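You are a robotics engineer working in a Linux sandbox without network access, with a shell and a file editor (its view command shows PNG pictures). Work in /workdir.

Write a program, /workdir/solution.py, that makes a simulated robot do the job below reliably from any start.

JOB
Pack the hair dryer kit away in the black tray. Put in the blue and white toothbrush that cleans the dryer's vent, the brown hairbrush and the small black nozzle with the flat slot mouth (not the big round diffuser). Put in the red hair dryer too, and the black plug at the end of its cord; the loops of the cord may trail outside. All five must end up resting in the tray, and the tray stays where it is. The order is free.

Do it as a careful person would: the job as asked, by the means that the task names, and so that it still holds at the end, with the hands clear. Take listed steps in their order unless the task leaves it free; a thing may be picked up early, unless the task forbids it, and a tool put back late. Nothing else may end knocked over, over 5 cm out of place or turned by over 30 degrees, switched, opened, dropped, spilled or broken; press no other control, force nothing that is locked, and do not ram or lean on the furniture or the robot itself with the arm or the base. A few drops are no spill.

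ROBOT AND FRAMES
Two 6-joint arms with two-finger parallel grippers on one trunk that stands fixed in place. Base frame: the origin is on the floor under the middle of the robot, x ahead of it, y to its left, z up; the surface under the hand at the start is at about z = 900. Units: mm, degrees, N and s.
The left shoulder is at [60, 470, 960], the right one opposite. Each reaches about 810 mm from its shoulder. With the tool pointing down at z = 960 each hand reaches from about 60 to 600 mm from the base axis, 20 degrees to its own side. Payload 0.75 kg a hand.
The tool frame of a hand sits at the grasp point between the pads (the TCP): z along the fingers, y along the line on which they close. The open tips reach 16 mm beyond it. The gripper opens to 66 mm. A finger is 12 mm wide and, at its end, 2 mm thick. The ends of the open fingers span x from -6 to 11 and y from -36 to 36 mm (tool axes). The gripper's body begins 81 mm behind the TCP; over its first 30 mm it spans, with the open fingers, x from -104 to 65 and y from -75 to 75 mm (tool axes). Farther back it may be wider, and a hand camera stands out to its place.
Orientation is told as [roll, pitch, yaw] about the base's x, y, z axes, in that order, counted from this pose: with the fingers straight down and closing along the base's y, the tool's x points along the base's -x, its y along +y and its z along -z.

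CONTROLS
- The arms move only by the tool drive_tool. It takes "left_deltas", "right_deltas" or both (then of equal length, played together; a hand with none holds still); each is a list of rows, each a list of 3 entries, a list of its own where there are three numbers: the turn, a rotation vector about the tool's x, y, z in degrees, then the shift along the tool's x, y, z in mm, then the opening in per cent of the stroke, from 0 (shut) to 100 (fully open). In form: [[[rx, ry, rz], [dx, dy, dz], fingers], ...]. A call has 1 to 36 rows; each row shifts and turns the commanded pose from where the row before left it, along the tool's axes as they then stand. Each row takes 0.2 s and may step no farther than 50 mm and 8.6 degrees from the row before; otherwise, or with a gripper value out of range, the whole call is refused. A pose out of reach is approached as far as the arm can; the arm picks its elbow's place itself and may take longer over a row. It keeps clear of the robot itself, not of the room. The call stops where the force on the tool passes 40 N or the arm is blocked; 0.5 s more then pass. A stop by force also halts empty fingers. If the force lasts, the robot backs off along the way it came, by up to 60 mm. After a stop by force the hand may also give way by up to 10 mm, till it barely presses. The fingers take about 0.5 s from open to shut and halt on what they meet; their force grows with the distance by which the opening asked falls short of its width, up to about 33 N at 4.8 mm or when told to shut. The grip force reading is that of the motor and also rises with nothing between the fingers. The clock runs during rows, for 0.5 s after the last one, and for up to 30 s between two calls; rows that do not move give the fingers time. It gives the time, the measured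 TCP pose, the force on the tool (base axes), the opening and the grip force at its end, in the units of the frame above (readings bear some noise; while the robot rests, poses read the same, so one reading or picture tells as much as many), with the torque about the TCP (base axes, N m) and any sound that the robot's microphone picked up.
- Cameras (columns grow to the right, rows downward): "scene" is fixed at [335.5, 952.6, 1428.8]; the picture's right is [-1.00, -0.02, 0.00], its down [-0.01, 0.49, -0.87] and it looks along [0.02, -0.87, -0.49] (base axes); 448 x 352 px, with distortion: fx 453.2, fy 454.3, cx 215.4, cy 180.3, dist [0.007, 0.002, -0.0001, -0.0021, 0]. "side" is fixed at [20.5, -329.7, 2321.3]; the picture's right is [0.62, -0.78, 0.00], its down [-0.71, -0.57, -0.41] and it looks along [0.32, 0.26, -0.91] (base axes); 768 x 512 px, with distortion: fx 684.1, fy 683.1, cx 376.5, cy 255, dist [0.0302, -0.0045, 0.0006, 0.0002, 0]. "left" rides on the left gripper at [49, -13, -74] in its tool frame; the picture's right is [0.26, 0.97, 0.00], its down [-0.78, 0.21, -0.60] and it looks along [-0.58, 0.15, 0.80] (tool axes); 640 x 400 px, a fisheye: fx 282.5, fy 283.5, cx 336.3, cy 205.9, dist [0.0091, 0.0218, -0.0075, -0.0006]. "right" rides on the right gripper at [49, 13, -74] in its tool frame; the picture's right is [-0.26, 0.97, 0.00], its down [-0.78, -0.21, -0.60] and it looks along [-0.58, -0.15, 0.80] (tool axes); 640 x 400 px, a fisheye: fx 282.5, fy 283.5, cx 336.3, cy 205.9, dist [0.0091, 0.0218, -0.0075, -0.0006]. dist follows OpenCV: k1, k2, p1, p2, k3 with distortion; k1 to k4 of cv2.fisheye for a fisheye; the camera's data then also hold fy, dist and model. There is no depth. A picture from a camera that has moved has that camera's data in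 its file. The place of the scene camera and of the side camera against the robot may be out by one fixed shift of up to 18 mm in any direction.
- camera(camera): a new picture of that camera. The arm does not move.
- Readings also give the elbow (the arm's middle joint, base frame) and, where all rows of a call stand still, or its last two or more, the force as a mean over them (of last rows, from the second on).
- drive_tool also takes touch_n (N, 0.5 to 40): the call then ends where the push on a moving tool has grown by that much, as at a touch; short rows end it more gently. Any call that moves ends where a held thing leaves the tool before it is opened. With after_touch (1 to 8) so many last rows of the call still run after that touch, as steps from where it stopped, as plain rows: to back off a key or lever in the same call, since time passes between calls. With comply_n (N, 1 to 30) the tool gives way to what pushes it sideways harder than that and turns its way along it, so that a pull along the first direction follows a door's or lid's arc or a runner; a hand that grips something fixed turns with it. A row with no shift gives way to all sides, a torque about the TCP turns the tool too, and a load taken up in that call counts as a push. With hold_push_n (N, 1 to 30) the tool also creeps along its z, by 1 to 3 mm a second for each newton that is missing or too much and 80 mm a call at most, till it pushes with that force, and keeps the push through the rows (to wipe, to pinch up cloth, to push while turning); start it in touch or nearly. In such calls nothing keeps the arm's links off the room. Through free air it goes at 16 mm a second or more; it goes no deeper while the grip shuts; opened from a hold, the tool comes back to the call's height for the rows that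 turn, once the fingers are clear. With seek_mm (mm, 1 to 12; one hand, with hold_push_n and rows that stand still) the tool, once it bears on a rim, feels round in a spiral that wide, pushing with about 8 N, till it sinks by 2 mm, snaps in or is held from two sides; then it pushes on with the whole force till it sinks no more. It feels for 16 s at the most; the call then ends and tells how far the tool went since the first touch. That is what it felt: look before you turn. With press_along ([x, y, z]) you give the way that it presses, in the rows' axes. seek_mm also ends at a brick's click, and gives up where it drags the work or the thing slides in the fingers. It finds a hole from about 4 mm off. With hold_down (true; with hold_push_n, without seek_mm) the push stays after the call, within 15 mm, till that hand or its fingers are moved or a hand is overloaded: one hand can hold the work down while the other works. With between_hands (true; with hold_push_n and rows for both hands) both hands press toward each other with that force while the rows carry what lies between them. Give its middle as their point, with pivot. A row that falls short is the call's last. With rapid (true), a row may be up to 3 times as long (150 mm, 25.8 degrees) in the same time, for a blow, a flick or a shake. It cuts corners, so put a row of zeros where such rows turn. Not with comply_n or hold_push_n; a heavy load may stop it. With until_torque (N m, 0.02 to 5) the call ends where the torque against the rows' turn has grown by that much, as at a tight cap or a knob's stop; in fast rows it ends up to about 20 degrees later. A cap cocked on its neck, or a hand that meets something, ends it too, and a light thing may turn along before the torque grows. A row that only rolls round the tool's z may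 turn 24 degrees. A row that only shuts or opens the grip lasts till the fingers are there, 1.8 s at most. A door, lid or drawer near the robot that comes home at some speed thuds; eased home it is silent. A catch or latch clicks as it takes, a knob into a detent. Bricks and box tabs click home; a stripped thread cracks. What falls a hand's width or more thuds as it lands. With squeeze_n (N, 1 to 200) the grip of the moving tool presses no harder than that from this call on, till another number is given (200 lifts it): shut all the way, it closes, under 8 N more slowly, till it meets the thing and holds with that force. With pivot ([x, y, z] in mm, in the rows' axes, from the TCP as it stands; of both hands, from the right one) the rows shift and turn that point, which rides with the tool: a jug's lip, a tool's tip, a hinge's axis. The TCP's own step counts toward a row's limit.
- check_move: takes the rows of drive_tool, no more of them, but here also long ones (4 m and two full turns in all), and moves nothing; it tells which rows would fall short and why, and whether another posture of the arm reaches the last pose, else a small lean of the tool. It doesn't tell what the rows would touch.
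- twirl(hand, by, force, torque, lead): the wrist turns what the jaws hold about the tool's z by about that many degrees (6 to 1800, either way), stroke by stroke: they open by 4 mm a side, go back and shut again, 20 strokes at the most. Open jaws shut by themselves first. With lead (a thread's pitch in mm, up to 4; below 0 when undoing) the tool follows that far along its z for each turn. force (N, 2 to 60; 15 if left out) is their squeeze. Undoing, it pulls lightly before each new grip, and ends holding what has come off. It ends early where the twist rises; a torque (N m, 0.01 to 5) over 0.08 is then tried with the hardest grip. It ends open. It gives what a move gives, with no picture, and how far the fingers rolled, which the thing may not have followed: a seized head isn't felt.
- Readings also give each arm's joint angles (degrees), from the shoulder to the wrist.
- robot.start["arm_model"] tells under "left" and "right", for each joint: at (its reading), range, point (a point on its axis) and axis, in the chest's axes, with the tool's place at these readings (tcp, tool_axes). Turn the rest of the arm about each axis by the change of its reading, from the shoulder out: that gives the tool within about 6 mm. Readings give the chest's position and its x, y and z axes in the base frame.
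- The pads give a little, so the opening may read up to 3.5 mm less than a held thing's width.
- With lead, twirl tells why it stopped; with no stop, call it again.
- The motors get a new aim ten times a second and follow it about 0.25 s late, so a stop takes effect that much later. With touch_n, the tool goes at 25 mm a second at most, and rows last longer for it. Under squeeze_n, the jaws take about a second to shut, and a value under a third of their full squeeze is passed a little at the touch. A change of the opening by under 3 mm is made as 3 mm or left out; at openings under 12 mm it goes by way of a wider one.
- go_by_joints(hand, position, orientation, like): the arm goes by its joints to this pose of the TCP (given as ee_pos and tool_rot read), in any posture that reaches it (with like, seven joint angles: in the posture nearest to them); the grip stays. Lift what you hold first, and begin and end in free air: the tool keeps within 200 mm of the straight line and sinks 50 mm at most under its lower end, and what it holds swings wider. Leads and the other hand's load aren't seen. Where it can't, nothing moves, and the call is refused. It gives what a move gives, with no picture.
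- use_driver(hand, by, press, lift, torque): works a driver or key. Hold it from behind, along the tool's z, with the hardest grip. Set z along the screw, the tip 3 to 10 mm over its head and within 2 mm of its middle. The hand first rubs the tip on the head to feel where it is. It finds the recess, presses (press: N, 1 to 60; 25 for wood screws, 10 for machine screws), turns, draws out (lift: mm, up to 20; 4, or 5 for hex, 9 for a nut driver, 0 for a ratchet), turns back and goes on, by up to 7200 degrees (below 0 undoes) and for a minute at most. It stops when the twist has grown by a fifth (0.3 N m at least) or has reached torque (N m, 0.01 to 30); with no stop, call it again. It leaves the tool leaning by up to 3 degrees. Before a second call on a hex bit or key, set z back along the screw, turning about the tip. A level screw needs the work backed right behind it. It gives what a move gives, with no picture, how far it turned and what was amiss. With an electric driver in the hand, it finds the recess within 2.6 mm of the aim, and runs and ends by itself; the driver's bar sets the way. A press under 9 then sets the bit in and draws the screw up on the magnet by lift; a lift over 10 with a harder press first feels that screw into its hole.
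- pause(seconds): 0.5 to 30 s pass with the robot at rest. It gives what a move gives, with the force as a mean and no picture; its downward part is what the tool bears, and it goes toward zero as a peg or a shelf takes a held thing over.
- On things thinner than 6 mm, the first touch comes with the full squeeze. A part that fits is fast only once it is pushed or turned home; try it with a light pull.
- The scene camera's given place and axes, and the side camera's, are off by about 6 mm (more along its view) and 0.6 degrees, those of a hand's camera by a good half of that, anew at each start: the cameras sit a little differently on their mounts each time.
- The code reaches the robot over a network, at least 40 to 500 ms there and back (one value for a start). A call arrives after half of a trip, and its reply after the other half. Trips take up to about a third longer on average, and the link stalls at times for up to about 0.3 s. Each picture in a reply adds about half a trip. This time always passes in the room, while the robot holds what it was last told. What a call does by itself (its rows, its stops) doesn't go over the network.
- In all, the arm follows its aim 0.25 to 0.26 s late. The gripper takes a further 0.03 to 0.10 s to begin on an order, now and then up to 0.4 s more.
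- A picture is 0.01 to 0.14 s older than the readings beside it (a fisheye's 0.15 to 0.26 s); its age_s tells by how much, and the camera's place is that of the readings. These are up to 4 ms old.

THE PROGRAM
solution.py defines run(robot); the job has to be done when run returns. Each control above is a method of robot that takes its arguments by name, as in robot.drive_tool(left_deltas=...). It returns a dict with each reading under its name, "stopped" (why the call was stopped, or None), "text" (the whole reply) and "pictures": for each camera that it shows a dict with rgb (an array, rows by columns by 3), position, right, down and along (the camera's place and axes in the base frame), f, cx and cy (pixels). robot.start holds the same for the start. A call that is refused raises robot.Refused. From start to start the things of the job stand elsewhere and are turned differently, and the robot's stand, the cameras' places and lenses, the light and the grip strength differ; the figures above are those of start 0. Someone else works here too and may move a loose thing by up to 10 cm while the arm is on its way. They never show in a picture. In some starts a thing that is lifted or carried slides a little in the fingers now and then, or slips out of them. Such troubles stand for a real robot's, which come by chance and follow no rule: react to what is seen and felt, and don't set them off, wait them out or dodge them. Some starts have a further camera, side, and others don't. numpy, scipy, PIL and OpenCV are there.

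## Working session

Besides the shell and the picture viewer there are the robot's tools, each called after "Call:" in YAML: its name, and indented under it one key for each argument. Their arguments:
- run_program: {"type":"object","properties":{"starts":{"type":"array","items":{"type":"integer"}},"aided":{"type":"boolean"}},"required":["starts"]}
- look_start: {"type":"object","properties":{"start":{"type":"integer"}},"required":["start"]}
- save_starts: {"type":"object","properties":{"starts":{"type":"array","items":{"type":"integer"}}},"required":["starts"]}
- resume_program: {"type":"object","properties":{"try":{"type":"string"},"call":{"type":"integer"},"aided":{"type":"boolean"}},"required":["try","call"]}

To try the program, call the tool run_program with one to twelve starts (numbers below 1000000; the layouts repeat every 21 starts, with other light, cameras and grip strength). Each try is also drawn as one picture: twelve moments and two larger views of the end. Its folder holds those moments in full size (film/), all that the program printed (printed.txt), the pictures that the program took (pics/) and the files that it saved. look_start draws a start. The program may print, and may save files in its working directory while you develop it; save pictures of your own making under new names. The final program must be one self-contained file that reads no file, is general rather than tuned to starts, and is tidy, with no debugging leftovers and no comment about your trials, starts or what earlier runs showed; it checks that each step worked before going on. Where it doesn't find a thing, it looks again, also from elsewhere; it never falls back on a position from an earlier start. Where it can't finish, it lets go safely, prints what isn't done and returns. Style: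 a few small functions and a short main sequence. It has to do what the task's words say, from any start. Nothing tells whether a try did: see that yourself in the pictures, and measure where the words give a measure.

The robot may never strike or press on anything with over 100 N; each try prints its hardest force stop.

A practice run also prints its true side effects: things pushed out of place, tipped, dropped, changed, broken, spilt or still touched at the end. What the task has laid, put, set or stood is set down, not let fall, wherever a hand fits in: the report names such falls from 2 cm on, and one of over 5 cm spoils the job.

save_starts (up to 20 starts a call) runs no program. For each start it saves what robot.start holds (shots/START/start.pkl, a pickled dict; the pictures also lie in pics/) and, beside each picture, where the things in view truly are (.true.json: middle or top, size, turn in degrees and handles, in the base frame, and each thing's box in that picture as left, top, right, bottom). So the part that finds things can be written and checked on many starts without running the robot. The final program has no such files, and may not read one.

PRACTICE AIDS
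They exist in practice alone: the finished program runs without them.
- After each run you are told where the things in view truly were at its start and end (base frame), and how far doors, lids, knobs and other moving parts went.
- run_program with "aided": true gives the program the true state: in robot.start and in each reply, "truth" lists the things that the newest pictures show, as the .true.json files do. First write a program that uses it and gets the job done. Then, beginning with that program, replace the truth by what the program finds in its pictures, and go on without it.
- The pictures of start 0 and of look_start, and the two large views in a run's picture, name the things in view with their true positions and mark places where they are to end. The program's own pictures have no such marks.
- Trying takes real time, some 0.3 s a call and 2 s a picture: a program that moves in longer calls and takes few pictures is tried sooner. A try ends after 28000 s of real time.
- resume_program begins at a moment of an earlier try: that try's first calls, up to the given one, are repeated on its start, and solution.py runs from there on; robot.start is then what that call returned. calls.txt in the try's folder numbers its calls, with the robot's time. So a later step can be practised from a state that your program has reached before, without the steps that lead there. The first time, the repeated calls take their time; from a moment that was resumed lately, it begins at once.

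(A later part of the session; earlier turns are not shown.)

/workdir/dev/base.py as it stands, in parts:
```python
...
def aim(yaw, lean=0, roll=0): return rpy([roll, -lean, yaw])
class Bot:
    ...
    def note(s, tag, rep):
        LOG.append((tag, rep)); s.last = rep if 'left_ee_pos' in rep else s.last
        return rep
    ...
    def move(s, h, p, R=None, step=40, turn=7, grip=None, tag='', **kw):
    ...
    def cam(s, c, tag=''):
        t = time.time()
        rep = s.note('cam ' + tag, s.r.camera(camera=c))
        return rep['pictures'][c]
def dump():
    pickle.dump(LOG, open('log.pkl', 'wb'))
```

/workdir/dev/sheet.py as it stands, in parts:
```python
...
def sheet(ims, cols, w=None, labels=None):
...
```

View /workdir/v/a.png

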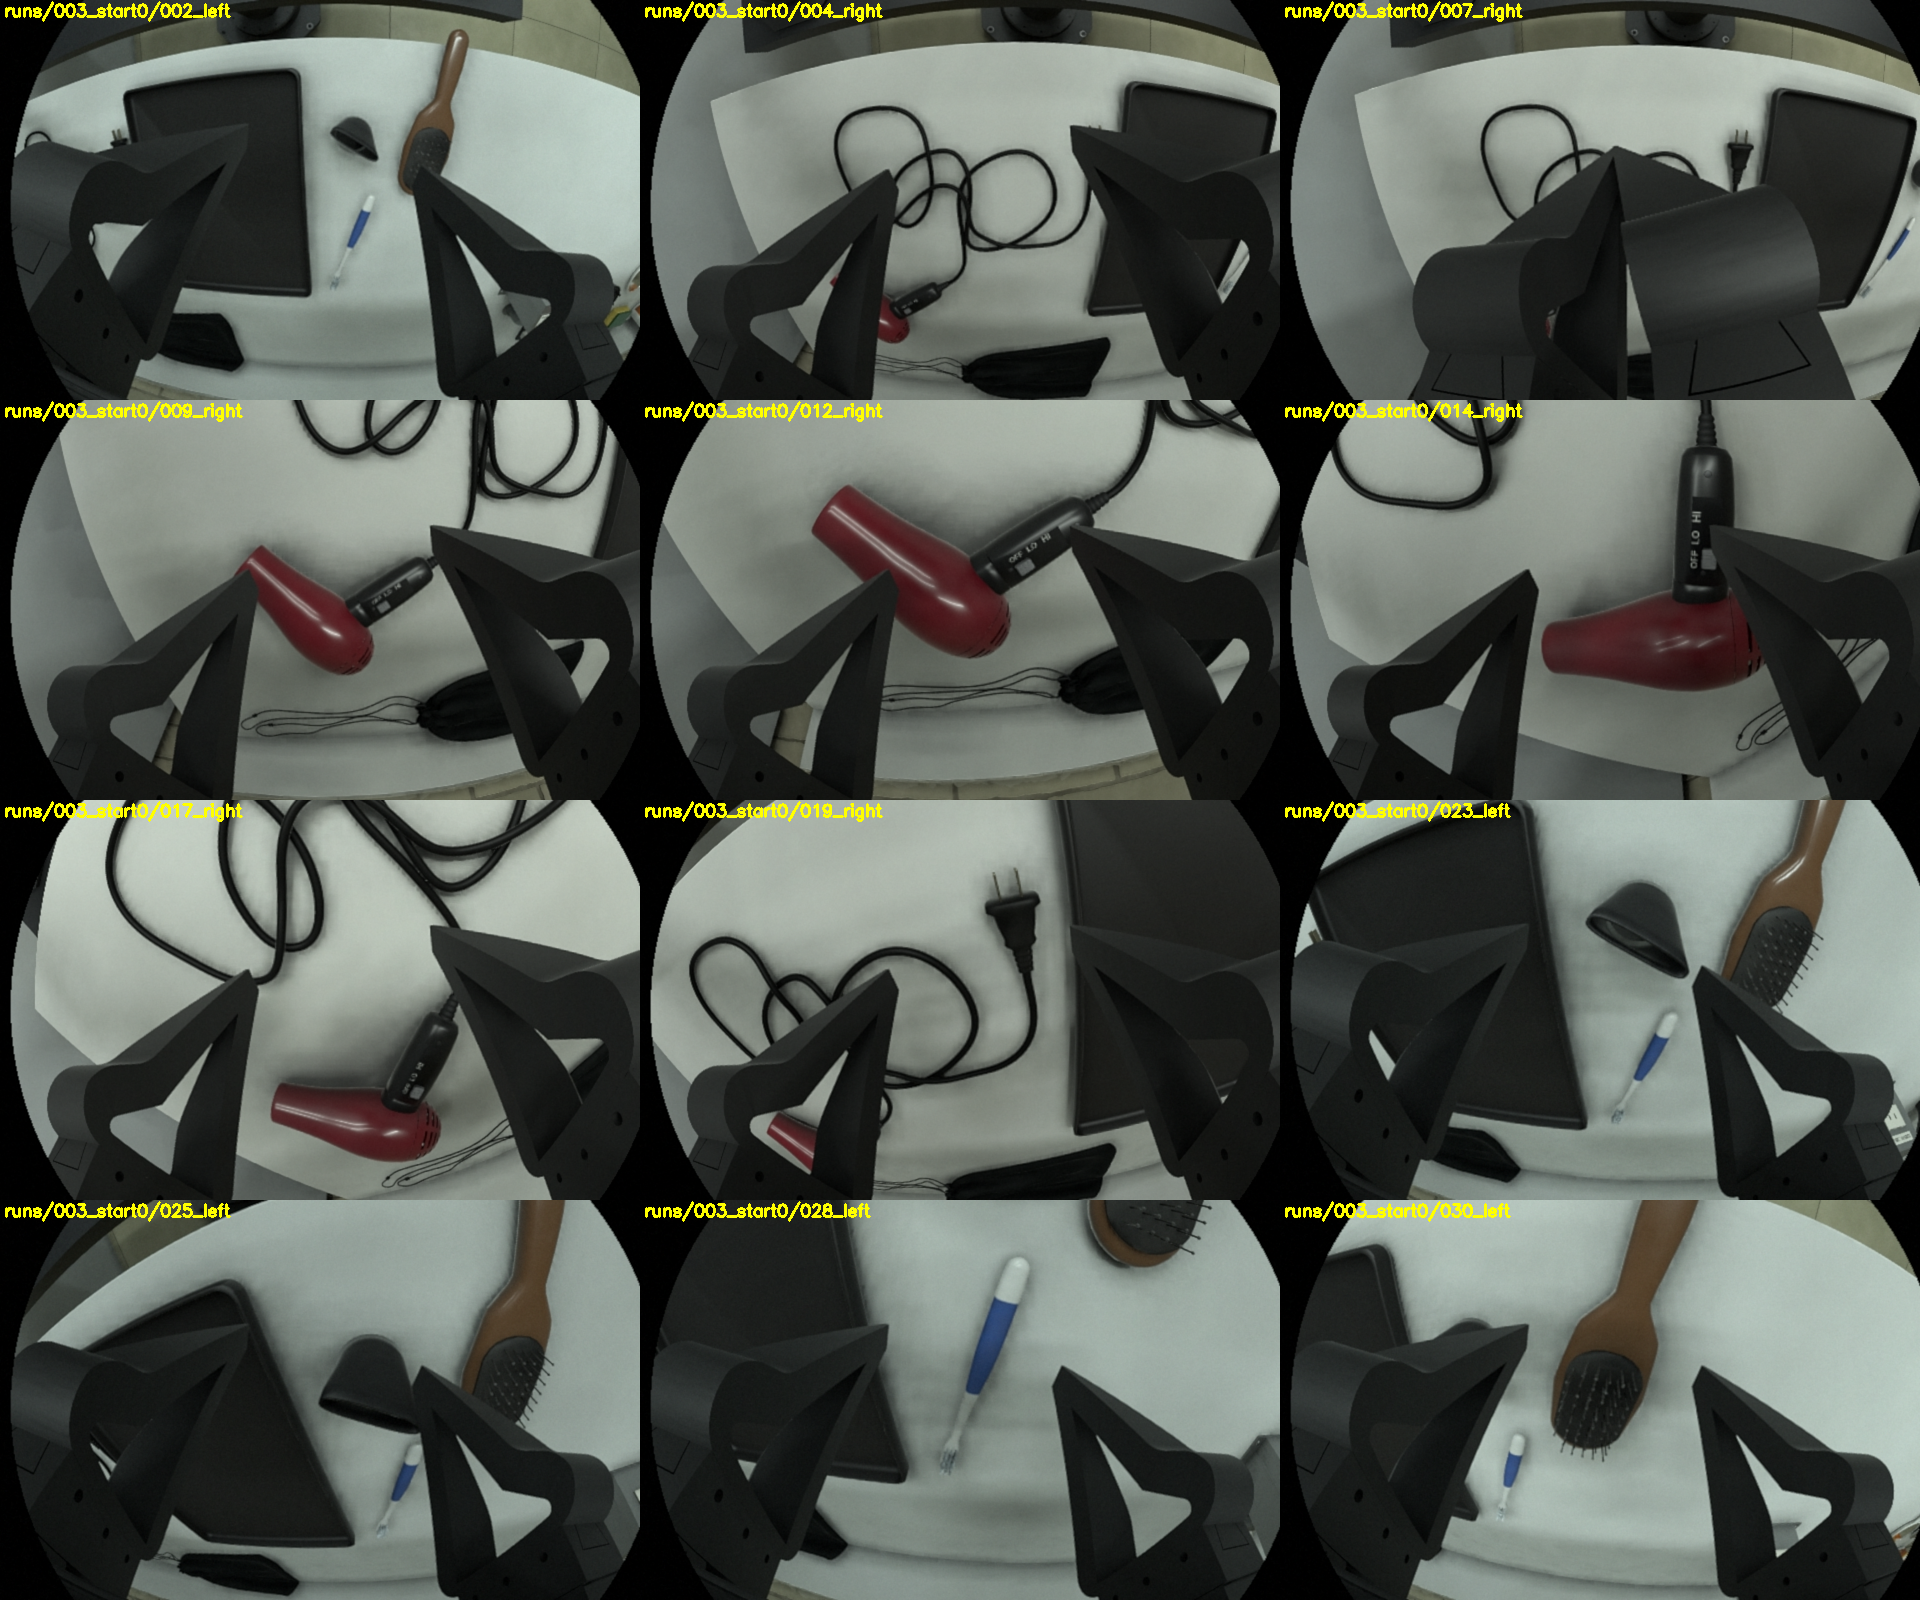

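View /workdir/runs/003_start0/film.png

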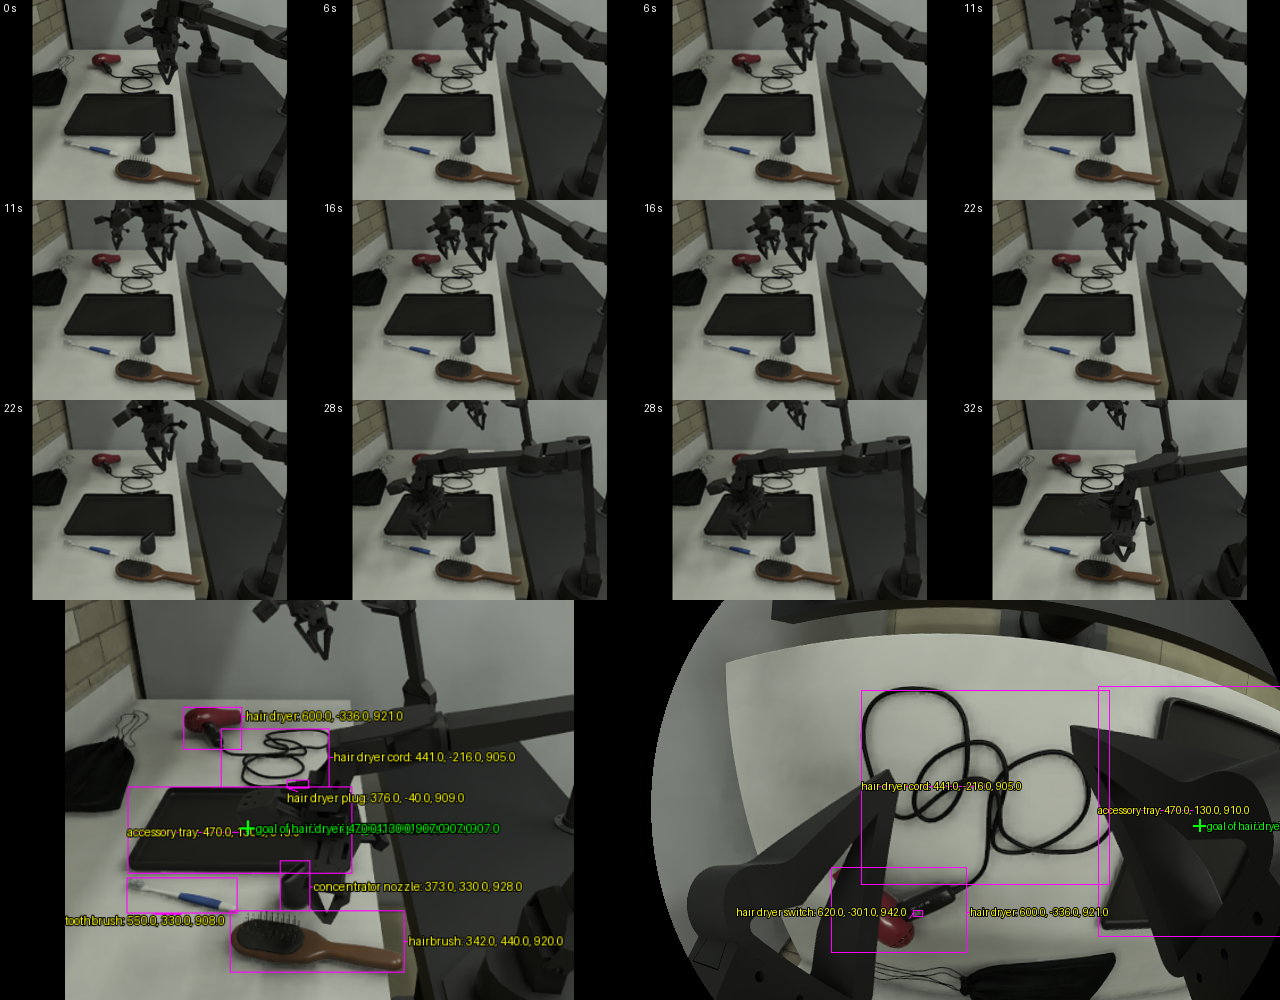

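```bash
cd /workdir; cat > dev/geo.py <<'E'
import numpy as np, cv2, pickle, json, glob
from scipy.spatial.transform import Rotation as Rot
DOWN = np.diag([-1., 1., -1.])
def rpy(r): return Rot.from_euler('xyz', r, degrees=True).as_matrix() @ DOWN
def axes(p):
    A=np.array([p['right'],p['down'],p['along']]).T
    u,s,v=np.linalg.svd(A); return u@v
def project(p,X,R=None,c=None):
    R=axes(p) if R is None else R; c=np.array(p['position']) if c is None else c
    q=(np.asarray(X,float)-c)@R
    k=p['dist']
    if p['model']=='fisheye':
        r=np.hypot(q[...,0],q[...,1])+1e-9; th=np.arctan2(r,q[...,2]); t2=th*th
        d=th*(1+t2*(k[0]+t2*(k[1]+t2*(k[2]+t2*k[3]))))/r
        x,y=q[...,0]*d,q[...,1]*d
    else:
        x,y=q[...,0]/q[...,2],q[...,1]/q[...,2]; r2=x*x+y*y
        g=1+k[0]*r2+k[1]*r2*r2
        x,y=x*g+2*k[2]*x*y+k[3]*(r2+2*x*x), y*g+k[2]*(r2+2*y*y)+2*k[3]*x*y
    return np.stack([p['cx']+p['f']*x,p['cy']+p['fy']*y],-1)
def rays(p,uv):
    uv=np.asarray(uv,float); x=(uv[...,0]-p['cx'])/p['f']; y=(uv[...,1]-p['cy'])/p['fy']; k=p['dist']
    d=np.hypot(x,y)+1e-12; th=d.copy()
    for _ in range(8):
        t2=th*th; th=d/(1+t2*(k[0]+t2*(k[1]+t2*(k[2]+t2*k[3]))))
    s=np.sin(th)/d
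    return np.stack([x*s,y*s,np.cos(th)],-1)
def bird(p,z,x0,x1,y0,y1,res=1.,R=None,c=None):
    xs=np.arange(x1,x0,-res); ys=np.arange(y1,y0,-res)
    X=np.stack(np.broadcast_arrays(xs[:,None],ys[None,:],z),-1)
    uv=project(p,X,R,c).astype(np.float32)
    return cv2.remap(p['rgb'],uv[...,0],uv[...,1],cv2.INTER_LINEAR)
def rect(t,z):
    a=np.radians(t['yaw']); u=np.array([np.cos(a),np.sin(a),0]); v=np.array([-np.sin(a),np.cos(a),0]); c=np.array(t['centre'][:2]+[z])
    return np.array([c+i*u*t['size'][0]/2+j*v*t['size'][1]/2 for i,j in((1,1),(1,-1),(-1,-1),(-1,1))])
def save(fn,rgb): cv2.imwrite(fn,np.ascontiguousarray(rgb[...,::-1]))
def load_log(d):
    L=pickle.load(open(d+'/log.pkl','rb')); out=[]; last=None
    for tag,r in L:
        if 'left_ee_pos' in r: last=r
        for c,p in r.get('pictures',{}).items():
            out.append((c,p,last,r.get('truth'),tag))
    return out
E
cat > dev/t1.py <<'E'
import sys; sys.path.insert(0,'dev')
from geo import *; from sheet import sheet
L=load_log('runs/003_start0'); T=L[0][3]
ims=[]
for c,p,r,tr,tag in L[:7]:
    im=bird(p,905.,200,800,-520,600,1.5).copy()
    for t in T:
        if 'size' in t and t['name']!='hair dryer' and 'plug' not in t['name']:
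            q=rect(t,905); cv2.polylines(im,[np.int32(np.c_[(600-q[:,1])/1.5,(800-q[:,0])/1.5])],True,(0,255,0),1)
        q=np.array(t['centre']); cv2.circle(im,(int((600-q[1])/1.5),int((800-q[0])/1.5)),2,(255,255,0),-1)
    ims.append(im)
save('v/a.png',sheet([ims[i] for i in (1,2,3,4,5,6)],2))
a=[cv2.resize(L[i][1]['rgb'][y:y+200,x:x+280],None,fx=3,fy=3,interpolation=cv2.INTER_CUBIC) for i,x,y in ((8,150,70),(11,280,40),(12,220,40),(4,100,50))]
save('v/b.png',(255*(sheet(a,2)/255.)**0.6).astype(np.uint8))
E
python3 dev/t1.py
```

```text
(no output)
```

View /workdir/v/a.png

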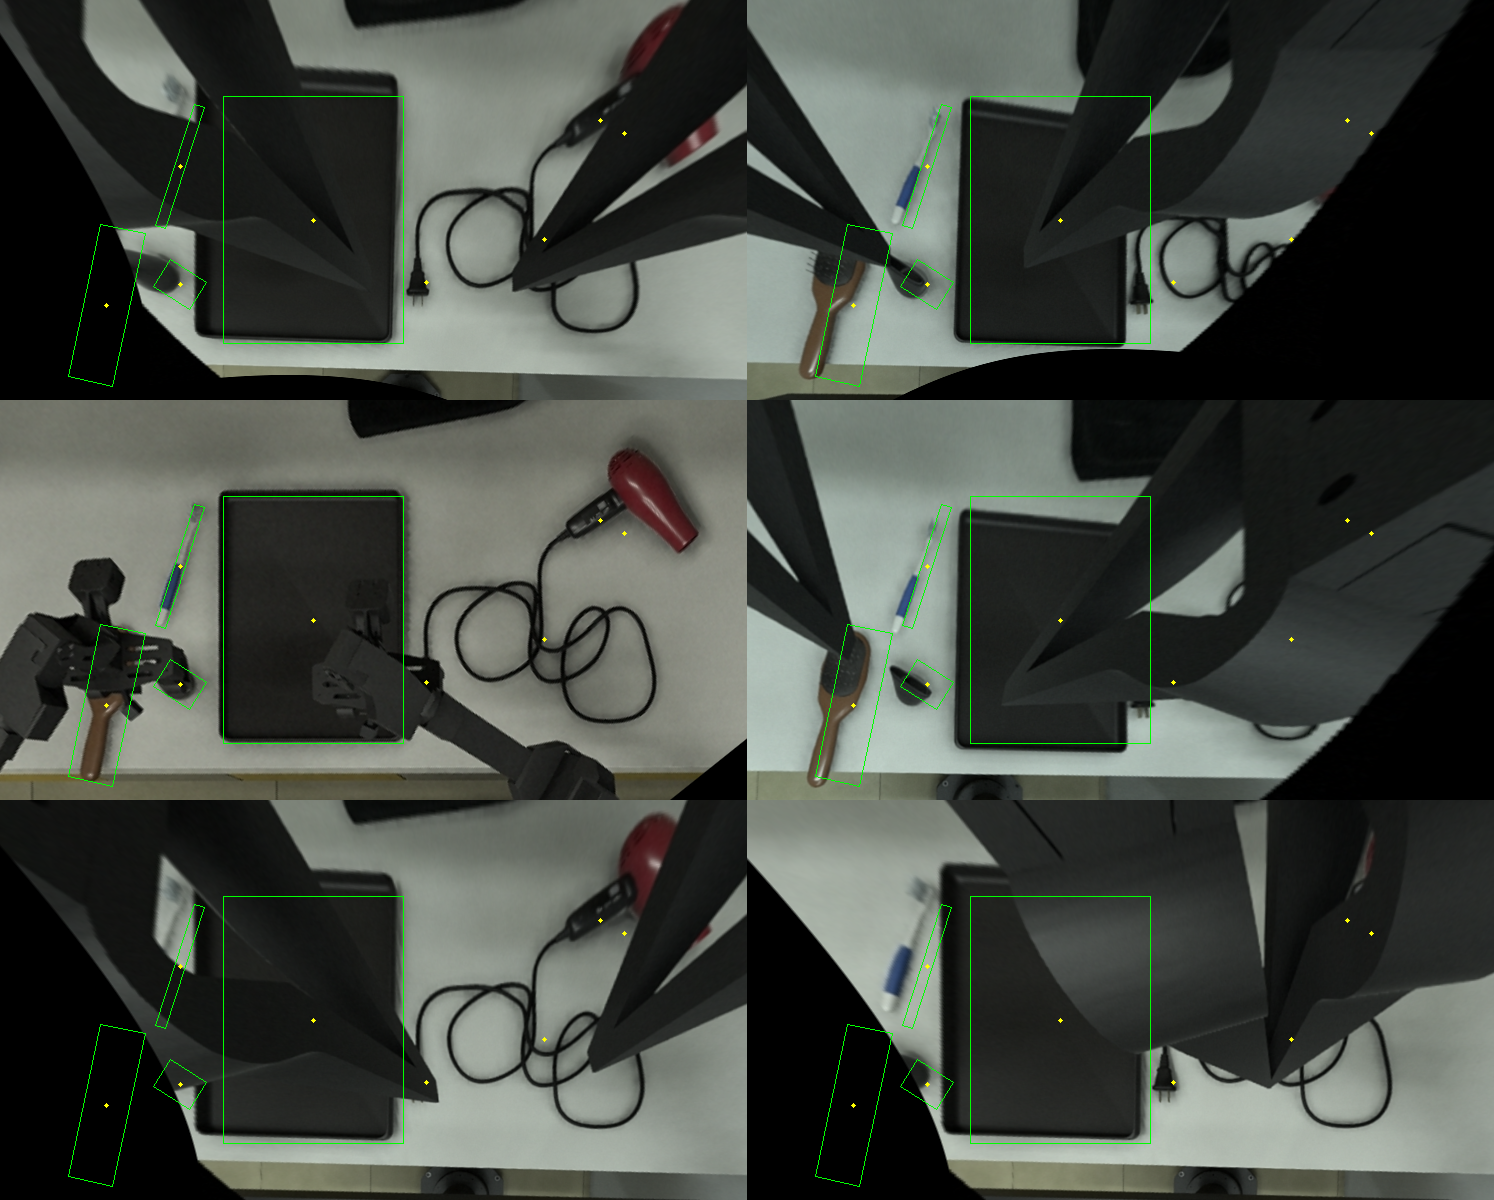

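View /workdir/v/b.png

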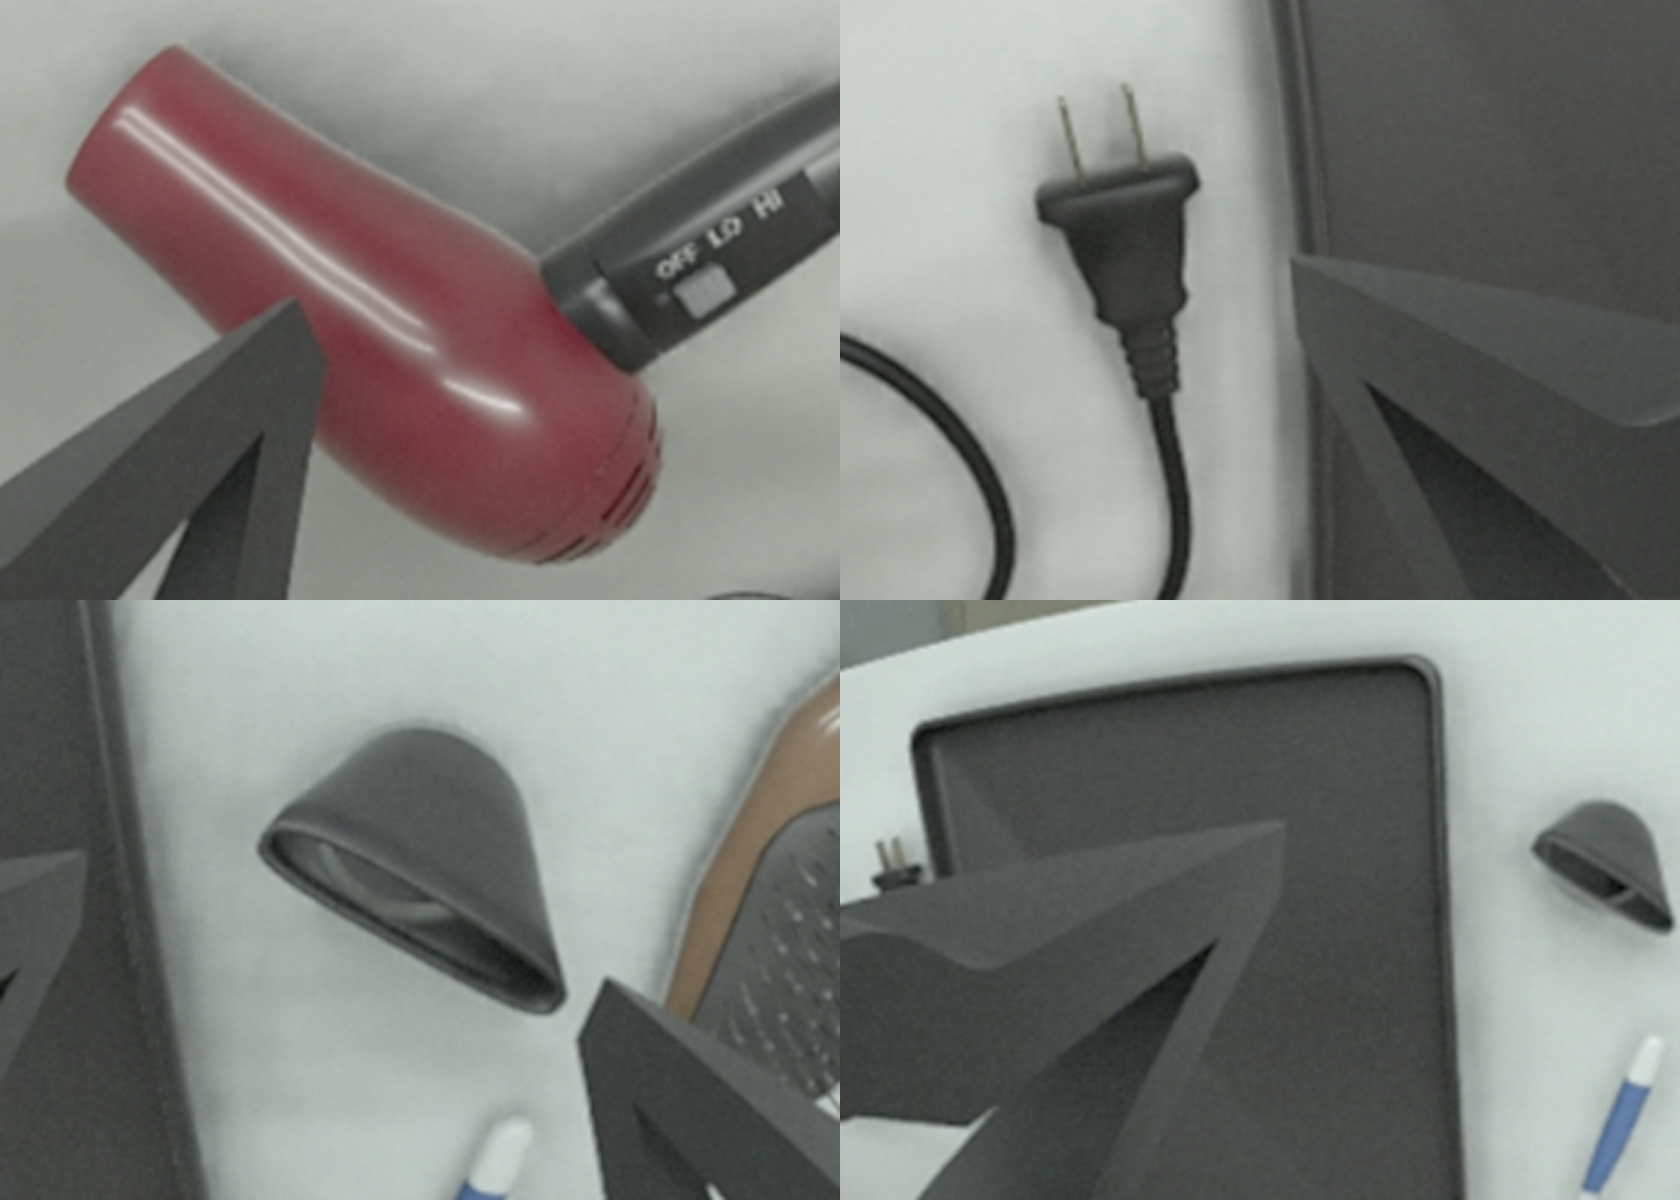

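```bash
cd /workdir; cat >> dev/base.py <<'E'
SH = {'left': np.array([60., 470., 960.]), 'right': np.array([60., -470., 960.])}
def stretch(h, p, R):
    w = np.asarray(p) - 200 * R[:, 2] - SH[h]
    d = np.linalg.norm(w)
    if d > 605: return d, 180.
    el = np.arcsin(w[2] / d) - np.arccos((d * d + 300 ** 2 - 305.9 ** 2) / (2 * d * 300))
    f = np.r_[np.cos(el) * w[:2] / np.linalg.norm(w[:2]), np.sin(el)]
    return d, np.degrees(np.arccos(f @ R[:, 2]))
def truth(rep): return {t['name']: t for t in rep['truth']}
E
cat > dev/e2.py <<'E'
def run(robot):
    b = Bot(robot)
    rng = np.random.default_rng(1)
    try:
        T = truth(robot.start); tc = np.array(T['accessory tray']['centre'])
        park = {'left': [330, 470, 1100], 'right': [330, -470, 1100]}
        for h in ('left', 'right'): b.move(h, park[h], aim(0))
        for h in ('left', 'right'):
            n = 0
            while n < 14:
                p = np.array([rng.uniform(250, 520), tc[1] + (rng.uniform(-60, 280) if h == 'left' else rng.uniform(-300, 40)), rng.uniform(1020, 1200)])
                look = np.degrees(np.arctan2(*(tc - p)[1::-1]))
                R = aim(np.clip(look, -100, 100) + rng.uniform(-40, 40), rng.uniform(-10, 30), rng.uniform(-8, 8))
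                d, a = stretch(h, p, R)
                if d > 585 or a > 118: continue
                n += 1
                b.move(h, p, R); b.note('pause', robot.pause(seconds=0.5)); b.cam(h)
            b.move(h, park[h], aim(0))
    finally:
        dump()
E
cat dev/base.py dev/e2.py > solution.py
```

```text
(no output)
```

Call:
run_program:
  starts: [0,2,5,6]
  aided: true

```text
start 0: the program ran to its end; ended at 127 s after 88 calls; force stops 0; side effects: none; picture: runs/004_start0/film.png
truly, at the start (base frame, mm): toothbrush middle [550.0, 330.0, 908.0], turned -18.0 degrees; accessory tray middle [470.0, 130.0, 910.0], turned -90.0 degrees; hairbrush middle [342.0, 440.0, 920.0], turned -12.0 degrees; concentrator nozzle middle [373.0, 330.0, 928.0], turned -122.0 degrees; hair dryer plug middle [376.0, -40.0, 909.0], turned 92.0 degrees; hair dryer middle [600.0, -336.0, 921.0], turned 130.0 degrees; hair dryer cord middle [441.0, -216.0, 905.0]; hair dryer switch middle [620.0, -301.0, 942.0], slid to 0.0 (shut 0.0, open 22.0)
truly, at the end (base frame, mm): toothbrush middle [550.0, 330.0, 908.0], turned -18.0 degrees; accessory tray middle [470.0, 130.0, 910.0], turned -90.0 degrees; hairbrush middle [342.0, 440.0, 920.0], turned -12.0 degrees; concentrator nozzle middle [373.0, 330.0, 928.0], turned -122.0 degrees; hair dryer plug middle [376.0, -40.0, 909.0], turned 92.0 degrees; hair dryer middle [600.0, -336.0, 921.0], turned 130.0 degrees; hair dryer cord middle [441.0, -216.0, 905.0]; hair dryer switch middle [620.0, -301.0, 942.0], slid to 0.0 (shut 0.0, open 22.0); outlet switch middle [646.0, 695.0, 1017.0], turned to -12.0 degrees (shut -12.0, open 12.0)
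truly, parts that move: hair dryer switch slides from 0 (shut) to 22 (open) mm: 0 at the start, 0 to 0 on the way, 0 at the end; outlet switch turns from -12 (shut) to 12 (open) degrees: -12 at the start, -12 to -12 on the way, -12 at the end
al 1.5
left  want [ 300.7  203.4 1061.7] err [-1.5  4.   4.6] rot err [-0.6 -1.3  0.3] F [-7.0, 11.0, -7.1] w 65.9 0.0 stop None pics [] t 63.8 real 2.1
left  want [ 330.  470. 1100.] err [-1.1 -4.1 -4.4] rot err [-0.1  0.6 -0.3] F [-3.6, -0.4, -8.5] w 65.9 0.1 stop None pics [] t 68.2 real 1.3
right  want [ 353.     1.3 1023. ] err [-0.6 -6.  -3.6] rot err [-1.3  0.3 -0.5] F [-8.7, -16.1, -4.3] w 65.9 0.0 stop None pics [] t 71.7 real 2.6
right  want [ 284.5  -94.3 1121.2] err [ 3.1  8.4 -9.2] rot err [-0.6 -0.   0.4] F [4.5, 11.1, 3.3] w 65.9 0.1 stop None pics [] t 75.4 real 1.8
right  want [ 259.2 -106.5 1141.4] err [-2.7 -5.3  8.3] rot err [ 1.2 -0.3 -0.2] F [-12.5, -17.6, -17.1] w 65.9 0.1 stop None pics [] t 79.5 real 1.5
right  want [ 262.4 -110.6 1054.5] err [ 1.7  2.5 -7.8] rot err [-1.5  0.9 -0.2] F [8.6, 15.6, 5.9] w 65.9 0.0 stop None pics [] t 82.9 real 1.2
right  want [ 281.9  -47.5 1036.8] err [-2.5 -3.7  9.2] rot err [ 1.5 -0.6  0.3] F [-8.8, -18.6, -9.3] w 65.9 0.1 stop None pics [] t 86.2 real 1.2
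right  want [ 327.8 -136.8 1153.4] err [ 2.3  4.3 -9.5] rot err [-1.2  1.1 -0.1] F [7.2, 10.0, 6.5] w 65.9 0.0 stop None pics [] t 89.9 real 1.3
right  want [ 473.1 -149.  1036.7] err [-1.9 -2.  10. ] rot err [ 1.  -0.8 -0.3] F [-25.0, -13.1, -13.3] w 65.9 0.2 stop None pics [] t 94.4 real 2.2
right  want [ 285.7  -38.5 1081.1] err [ 0.7 -2.2  0.9] rot err [0.2 0.1 0.4] F [-10.5, -22.0, -11.7] w 65.9 0.1 stop None pics [] t 99.1 real 2.2
right  want [ 267.6 -152.3 1058.1] err [ 0.6  3.4 -6.6] rot err [-1.1  0.5 -0.3] F [5.6, 14.3, 4.6] w 65.9 0.1 stop None pics [] t 103.7 real 1.9
right  want [ 303.1  -87.2 1108.9] err [-2.1 -4.6  6.7] rot err [ 0.8 -0.4 -0.3] F [-10.2, -15.2, -12.3] w 65.9 0.1 stop None pics [] t 107.8 real 2.2
right  want [ 274.8  -98.6 1198.5] err [ 3.3  4.9 -9.2] rot err [-1.2  1.  -0.6] F [6.3, 11.0, 8.1] w 65.9 0.1 stop None pics [] t 111.3 real 1.0
right  want [ 278.1  -36.1 1044.7] err [-0.2 -2.9 14.2] rot err [ 1.4 -0.8  0.3] F [-0.2, -4.1, 0.1] w 65.9 0.0 stop None pics [] t 115.1 real 1.5
right  want [ 255.4 -113.9 1076. ] err [ 2.5  6.7 -8.8] rot err [-0.6 -0.2 -0.4] F [8.4, 16.2, 5.5] w 65.9 0.1 stop None pics [] t 118.6 real 1.0
right  want [ 272.7  -63.7 1065.9] err [-3.  -5.6  8. ] rot err [0.8 0.2 0.1] F [-8.1, -18.3, -10.5] w 65.9 0.0 stop None pics [] t 122.2 real 1.0
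right  want [ 330. -470. 1100.] err [-1.1  3.  -2.2] rot err [0.5 0.2 0.2] F [-11.3, 0.2, -10.4] w 65.9 0.1 stop None pics [] t 127.3 real 1.7

start 2: the program ran to its end; ended at 105 s after 88 calls; force stops 0; side effects: none; picture: runs/004_start2/film.png
truly, at the start (base frame, mm): toothbrush middle [544.0, 228.0, 908.0], turned 3.0 degrees; accessory tray middle [470.0, 30.0, 910.0], turned -90.0 degrees; hairbrush middle [488.0, 430.0, 920.0], turned -56.0 degrees; concentrator nozzle middle [342.0, 232.0, 928.0], turned -19.0 degrees; hair dryer plug middle [376.0, -140.0, 909.0], turned 92.0 degrees; hair dryer middle [600.0, -436.0, 921.0], turned 130.0 degrees; hair dryer cord middle [440.0, -316.0, 905.0]
truly, at the end (base frame, mm): toothbrush middle [544.0, 228.0, 908.0], turned 3.0 degrees; accessory tray middle [470.0, 30.0, 910.0], turned -90.0 degrees; hairbrush middle [488.0, 430.0, 920.0], turned -56.0 degrees; concentrator nozzle middle [342.0, 232.0, 928.0], turned -19.0 degrees; hair dryer plug middle [376.0, -140.0, 909.0], turned 92.0 degrees; hair dryer middle [600.0, -436.0, 921.0], turned 130.0 degrees; hair dryer cord middle [440.0, -316.0, 905.0]; hair dryer switch middle [620.0, -401.0, 942.0], slid to 0.0 (shut 0.0, open 22.0); outlet switch middle [646.0, 595.0, 1017.0], turned to -12.0 degrees (shut -12.0, open 12.0); fan wheel middle [664.0, -445.0, 939.0], turned to 0.0 degrees (shut 0.0, open 360.0)
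truly, parts that move: outlet switch turns from -12 (shut) to 12 (open) degrees: -12 at the start, -12 to -12 on the way, -12 at the end; hair dryer switch slides from 0 (shut) to 22 (open) mm: 0 at the start, 0 to 0 on the way, 0 at the end; fan wheel turns from 0 (shut) to 360 (open) degrees: 0 at the start, 0 to 0 on the way, 0 at the end
eft  want [ 353.   141.3 1023. ] err [-0.   2.7 10.2] rot err [-0.3 -0.6  0.1] F [-0.1, 0.8, 3.9] w 65.9 0.1 stop None pics [] t 51.6 real 1.4
left  want [ 330.  470. 1100.] err [-2.5 -3.6 -7.3] rot err [-0.5  0.2 -0.3] F [-4.9, -0.7, -8.4] w 65.9 0.1 stop None pics [] t 55.5 real 1.9
right  want [ 284.5 -194.3 1121.2] err [-5.4 -0.5 -3. ] rot err [-0.7 -0.1 -0.2] F [-6.9, -9.5, -7.9] w 65.9 0.1 stop None pics [] t 57.8 real 2.3
right  want [ 259.2 -206.5 1141.4] err [0.9 0.5 1. ] rot err [ 0.1 -0.6  0. ] F [-10.0, -10.9, -12.2] w 65.9 0.0 stop None pics [] t 60.9 real 1.5
right  want [ 291.7  -96.5 1045.9] err [-1.3 -3.1  0.5] rot err [-0.2  0.8 -0. ] F [-8.6, -16.8, -6.5] w 65.9 0.1 stop None pics [] t 63.8 real 1.2
right  want [ 262.4 -210.6 1054.5] err [ 1.1  5.9 -6.8] rot err [-0.6  0.4  0.2] F [10.1, 12.7, 5.9] w 65.9 0.0 stop None pics [] t 66.6 real 0.9
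right  want [ 281.9 -147.5 1036.8] err [-2.1 -4.6  6.9] rot err [ 1.2 -0.7 -0.2] F [-7.7, -12.9, -8.9] w 65.9 0.1 stop None pics [] t 69.1 real 0.7
right  want [ 327.8 -236.8 1153.4] err [  4.3   4.  -11.2] rot err [-1.3  1.2 -0.1] F [1.1, 1.1, -8.2] w 65.9 0.1 stop None pics [] t 72.0 real 1.1
right  want [ 308.4 -129.  1103.4] err [-0.4 -3.1 11.7] rot err [ 1. -1.  0.] F [-8.8, -14.5, -12.7] w 65.9 0.0 stop None pics [] t 74.6 real 1.0
right  want [ 473.1 -249.  1036.7] err [-1.8  0.1  0.5] rot err [-0.  -0.  -0.7] F [-20.8, -6.6, -9.5] w 65.9 0.0 stop None pics [] t 78.3 real 2.1
right  want [ 285.7 -138.5 1081.1] err [  1.   -0.7 -13.6] rot err [-1.3  0.7  0.3] F [-1.3, -3.1, -9.8] w 65.9 0.1 stop None pics [] t 82.1 real 2.0
right  want [ 420.6  -60.4 1025.8] err [-2.1  1.7 13.1] rot err [ 0.7 -0.6 -0.2] F [-20.6, -17.5, -10.4] w 65.9 0.0 stop None pics [] t 85.4 real 1.5
right  want [ 324.8  -82.9 1120.3] err [  4.    1.2 -16.8] rot err [-1.7  1.   0.2] F [-1.1, -2.5, -10.4] w 65.9 0.2 stop None pics [] t 89.3 real 2.0
right  want [ 417.5 -185.  1091.9] err [-3.3 -2.1 14.4] rot err [ 1.8 -1.  -0.4] F [-19.7, -10.8, -12.9] w 65.9 0.0 stop None pics [] t 93.6 real 2.9
right  want [ 267.6 -252.3 1058.1] err [ 2.8  3.8 -3.7] rot err [-0.5  0.1  0.1] F [8.2, 11.7, 4.4] w 65.9 0.0 stop None pics [] t 98.6 real 2.5
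right  want [ 348.8 -250.1 1135.2] err [-3.7 -4.   2.6] rot err [ 0.8 -0.6 -0.1] F [-13.0, -9.9, -12.7] w 65.9 0.0 stop None pics [] t 101.9 real 1.2
right  want [ 330. -470. 1100.] err [ 2.9  2.2 -4.7] rot err [0.5 1.2 0.1] F [14.4, 0.1, 8.5] w 65.9 0.1 stop None pics [] t 105.2 real 1.6

start 5: the program ran to its end; ended at 134 s after 88 calls; force stops 0; side effects: none; picture: runs/004_start5/film.png
truly, at the start (base frame, mm): toothbrush middle [598.0, 285.0, 908.0], turned 19.0 degrees; accessory tray middle [520.0, 80.0, 910.0], turned -90.0 degrees; hairbrush middle [450.0, 491.0, 920.0], turned 152.0 degrees; concentrator nozzle middle [393.0, 263.0, 928.0], turned -174.0 degrees; hair dryer plug middle [426.0, -90.0, 909.0], turned 92.0 degrees; hair dryer middle [650.0, -386.0, 921.0], turned 130.0 degrees; hair dryer cord middle [491.0, -266.0, 905.0]
truly, at the end (base frame, mm): toothbrush middle [598.0, 285.0, 908.0], turned 19.0 degrees; accessory tray middle [520.0, 80.0, 910.0], turned -90.0 degrees; hairbrush middle [450.0, 491.0, 920.0], turned 152.0 degrees; concentrator nozzle middle [393.0, 263.0, 928.0], turned -174.0 degrees; hair dryer plug middle [426.0, -90.0, 909.0], turned 92.0 degrees; hair dryer middle [650.0, -386.0, 921.0], turned 130.0 degrees; hair dryer cord middle [491.0, -266.0, 905.0]; hair dryer switch middle [670.0, -351.0, 942.0], slid to 0.0 (shut 0.0, open 22.0); outlet switch middle [696.0, 645.0, 1017.0], turned to -12.0 degrees (shut -12.0, open 12.0)
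truly, parts that move: outlet switch turns from -12 (shut) to 12 (open) degrees: -12 at the start, -12 to -12 on the way, -12 at the end; hair dryer switch slides from 0 (shut) to 22 (open) mm: 0 at the start, 0 to 0 on the way, 0 at the end
eft  want [ 418.8  255.8 1113.9] err [-0.9 -1.6 -0.2] rot err [-0.1 -0.1  0.3] F [-13.7, 8.4, -12.1] w 65.9 0.0 stop None pics [] t 66.3 real 2.8
left  want [ 330.  470. 1100.] err [ 8.1 -0.9 -3.9] rot err [-0.3  0.5 -0.7] F [13.4, -0.3, 6.5] w 65.9 0.1 stop None pics [] t 71.6 real 2.4
right  want [ 353.   -48.7 1023. ] err [-0.9 -5.1 -3.6] rot err [-1.3  0.2 -0.1] F [-6.4, -13.4, -3.5] w 65.9 0.0 stop None pics [] t 74.7 real 2.2
right  want [ 284.5 -144.3 1121.2] err [ 2.9  7.8 -8.2] rot err [ 0.  -0.2  0.1] F [5.5, 12.2, 4.9] w 65.9 0.1 stop None pics [] t 78.7 real 1.1
right  want [ 259.2 -156.5 1141.4] err [-3.8 -6.8  6.8] rot err [ 0.6 -0.8 -0. ] F [-9.2, -11.6, -11.9] w 65.9 0.1 stop None pics [] t 82.7 real 1.6
right  want [ 291.7  -46.5 1045.9] err [-1.7 -2.6  1. ] rot err [-0.4  0.7 -0.2] F [-9.9, -19.1, -8.7] w 65.9 0.1 stop None pics [] t 86.5 real 1.6
right  want [ 262.4 -160.6 1054.5] err [ 1.5  4.9 -7.5] rot err [-0.7  0.   0.3] F [6.9, 10.6, 4.7] w 65.9 0.0 stop None pics [] t 90.1 real 1.5
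right  want [ 281.9  -97.5 1036.8] err [-0.3 -3.7  7.5] rot err [ 1.1 -0.4 -0.3] F [-7.9, -15.8, -7.5] w 65.9 0.1 stop None pics [] t 93.6 real 1.4
right  want [ 327.8 -186.8 1153.4] err [  5.5   7.2 -11.8] rot err [-1.4  1.1  0.1] F [-0.3, 0.3, -8.2] w 65.9 0.0 stop None pics [] t 97.4 real 1.4
right  want [ 308.4  -79.  1103.4] err [-3.1 -7.  13.3] rot err [ 1.6 -0.9 -0. ] F [-8.6, -17.1, -11.9] w 65.9 0.1 stop None pics [] t 101.0 real 1.6
right  want [ 473.1 -199.  1036.7] err [-2.6 -0.1 -1.3] rot err [-0.3  0.3 -0.5] F [-20.0, -8.0, -9.1] w 65.9 0.1 stop None pics [] t 105.7 real 1.8
right  want [ 285.7  -88.5 1081.1] err [ 0.9  0.  -0.3] rot err [ 0.  -0.3  0.3] F [-7.6, -14.4, -9.4] w 65.9 0.2 stop None pics [] t 110.4 real 1.8
right  want [ 420.6  -10.4 1025.8] err [0.6 0.4 0. ] rot err [-0.2  0.2 -0.2] F [-14.8, -15.1, -6.4] w 65.9 0.1 stop None pics [] t 114.7 real 1.5
right  want [ 417.5 -135.  1091.9] err [  3.4   5.  -15.3] rot err [-0.5  1.5 -0.4] F [12.5, 10.3, 2.9] w 65.9 0.1 stop None pics [] t 118.6 real 1.9
right  want [ 267.6 -202.3 1058.1] err [-1.9 -1.8  5.6] rot err [ 0.5 -1.3 -0.1] F [6.4, 12.3, 4.4] w 65.9 0.0 stop None pics [] t 124.1 real 1.8
right  want [ 303.1 -137.2 1108.9] err [-3.8 -4.9  3.7] rot err [ 0.5 -0.5 -0.1] F [-9.7, -10.5, -9.8] w 65.9 0.0 stop None pics [] t 128.5 real 1.3
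right  want [ 330. -470. 1100.] err [ 2.8  1.4 -3.3] rot err [0.6 0.4 0.2] F [0.3, 0.6, -2.0] w 65.9 0.0 stop None pics [] t 133.3 real 2.3

start 6: the program ran to its end; ended at 121 s after 88 calls; force stops 0; side effects: none; picture: runs/004_start6/film.png
truly, at the start (base frame, mm): toothbrush middle [585.0, 340.0, 908.0], turned -16.0 degrees; accessory tray middle [520.0, 130.0, 910.0], turned -90.0 degrees; hairbrush middle [432.0, 483.0, 920.0], turned 150.0 degrees; concentrator nozzle middle [372.0, 344.0, 928.0], turned 4.0 degrees; hair dryer plug middle [426.0, -40.0, 909.0], turned 92.0 degrees; hair dryer middle [650.0, -336.0, 921.0], turned 130.0 degrees; hair dryer cord middle [491.0, -216.0, 905.0]
truly, at the end (base frame, mm): toothbrush middle [585.0, 340.0, 908.0], turned -16.0 degrees; accessory tray middle [520.0, 130.0, 910.0], turned -90.0 degrees; hairbrush middle [432.0, 483.0, 920.0], turned 150.0 degrees; concentrator nozzle middle [372.0, 344.0, 928.0], turned 4.0 degrees; hair dryer plug middle [426.0, -40.0, 909.0], turned 92.0 degrees; hair dryer middle [650.0, -336.0, 921.0], turned 130.0 degrees; hair dryer cord middle [491.0, -216.0, 905.0]; outlet switch middle [696.0, 695.0, 1017.0], turned to -12.0 degrees (shut -12.0, open 12.0); fan wheel middle [714.0, -345.0, 939.0], turned to 0.0 degrees (shut 0.0, open 360.0)
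truly, parts that move: outlet switch turns from -12 (shut) to 12 (open) degrees: -12 at the start, -12 to -12 on the way, -12 at the end; fan wheel turns from 0 (shut) to 360 (open) degrees: 0 at the start, 0 to 0 on the way, 0 at the end; hair dryer switch slides from 0 (shut) to 22 (open) mm: 0 at the start, 0 to 0 on the way, 0 at the end
eft  want [ 512.4  333.4 1162.4] err [-2.2 -1.5 -0.7] rot err [-0.   0.5  0.5] F [-20.7, 4.5, -16.0] w 65.9 0.0 stop None pics [] t 61.9 real 1.7
left  want [ 330.  470. 1100.] err [ 7.6 -0.2 -6.3] rot err [-0.5  0.2 -0.9] F [12.2, -1.3, 5.3] w 65.9 0.0 stop None pics [] t 66.5 real 2.3
right  want [ 300.7  -36.6 1061.7] err [-0.1 -4.3 -7.2] rot err [-1.1 -0.  -0.3] F [-10.5, -16.5, -8.6] w 65.9 0.0 stop None pics [] t 69.5 real 2.2
right  want [ 353.     1.3 1023. ] err [ -1.2   2.9 -11.6] rot err [-1.1  1.   0.6] F [8.9, 16.4, 3.3] w 65.9 0.0 stop None pics [] t 73.3 real 1.2
right  want [ 284.5  -94.3 1121.2] err [1.6 2.4 1.1] rot err [ 0.4 -0.6  0. ] F [5.1, 12.2, 4.0] w 65.9 0.1 stop None pics [] t 76.8 real 1.8
right  want [ 259.2 -106.5 1141.4] err [-4.6 -6.   9.8] rot err [ 1.1 -0.6 -0.3] F [-9.3, -13.9, -12.8] w 65.9 0.0 stop None pics [] t 80.3 real 1.3
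right  want [ 262.4 -110.6 1054.5] err [  2.7   2.9 -10.6] rot err [-1.3  1.2 -0. ] F [9.5, 13.4, 4.3] w 65.9 0.1 stop None pics [] t 83.4 real 1.7
right  want [ 281.9  -47.5 1036.8] err [-1.4 -3.1 12.2] rot err [ 1.  -0.9  0. ] F [-9.3, -17.4, -8.7] w 65.9 0.1 stop None pics [] t 86.6 real 1.2
right  want [ 327.8 -136.8 1153.4] err [  1.7   4.6 -11.8] rot err [-1.   0.7  0.1] F [9.9, 14.3, 10.8] w 65.9 0.0 stop None pics [] t 89.9 real 1.2
right  want [ 473.1 -149.  1036.7] err [-4.4 -2.  11.9] rot err [ 1.1 -0.6 -0.5] F [-17.9, -10.6, -8.9] w 65.9 0.1 stop None pics [] t 94.2 real 2.0
right  want [ 285.7  -38.5 1081.1] err [ 2.  -1.6  0.6] rot err [-0.1  0.1  0.3] F [-8.0, -18.3, -9.9] w 65.9 0.0 stop None pics [] t 98.4 real 2.3
right  want [ 267.6 -152.3 1058.1] err [ 1.1  2.8 -8.4] rot err [-0.9  0.5  0.1] F [5.7, 12.8, 3.6] w 65.9 0.1 stop None pics [] t 102.6 real 2.1
right  want [ 303.1  -87.2 1108.9] err [-3.7 -2.9  8.5] rot err [ 1.1 -0.7 -0.2] F [-9.5, -13.9, -10.7] w 65.9 0.1 stop None pics [] t 106.4 real 1.4
right  want [ 274.8  -98.6 1198.5] err [  4.6   5.2 -10.2] rot err [-1.2  0.9 -0.5] F [7.7, 15.1, 12.8] w 65.9 0.0 stop None pics [] t 109.5 real 0.8
right  want [ 278.1  -36.1 1044.7] err [-2.2 -3.9 11.5] rot err [ 0.5 -0.6  0.4] F [-6.0, -15.4, -5.4] w 65.9 0.1 stop None pics [] t 113.0 real 1.4
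right  want [ 255.4 -113.9 1076. ] err [ 3.1  6.2 -9.8] rot err [-0.5 -0.  -0.1] F [7.5, 13.5, 4.3] w 65.9 0.1 stop None pics [] t 116.2 real 0.8
right  want [ 330. -470. 1100.] err [-1.8 -5.2  2.1] rot err [1.6 0.  0.5] F [-9.3, 0.3, -8.2] w 65.9 0.1 stop None pics [] t 120.7 real 1.4
```

```bash
cd /workdir; cat > dev/t2.py <<'E'
import sys; sys.path.insert(0,'dev')
from geo import *; from sheet import sheet
ims=[]
for h in ('left','right'):
    acc=np.zeros((400,640)); n=0
    for s in (0,2,5,6):
        L=[l for l in load_log(f'runs/004_start{s}') if l[0]==h]
        m=np.percentile([l[1]['rgb'].mean(2) for l in L],92,axis=0)
        np.save(f'dev/max_{h}_{s}.npy',m)
        ims.append(np.repeat(m.astype(np.uint8)[...,None],3,2))
save('v/a.png',sheet(ims,4,480))
E
python3 dev/t2.py
```

```text
(no output)
```

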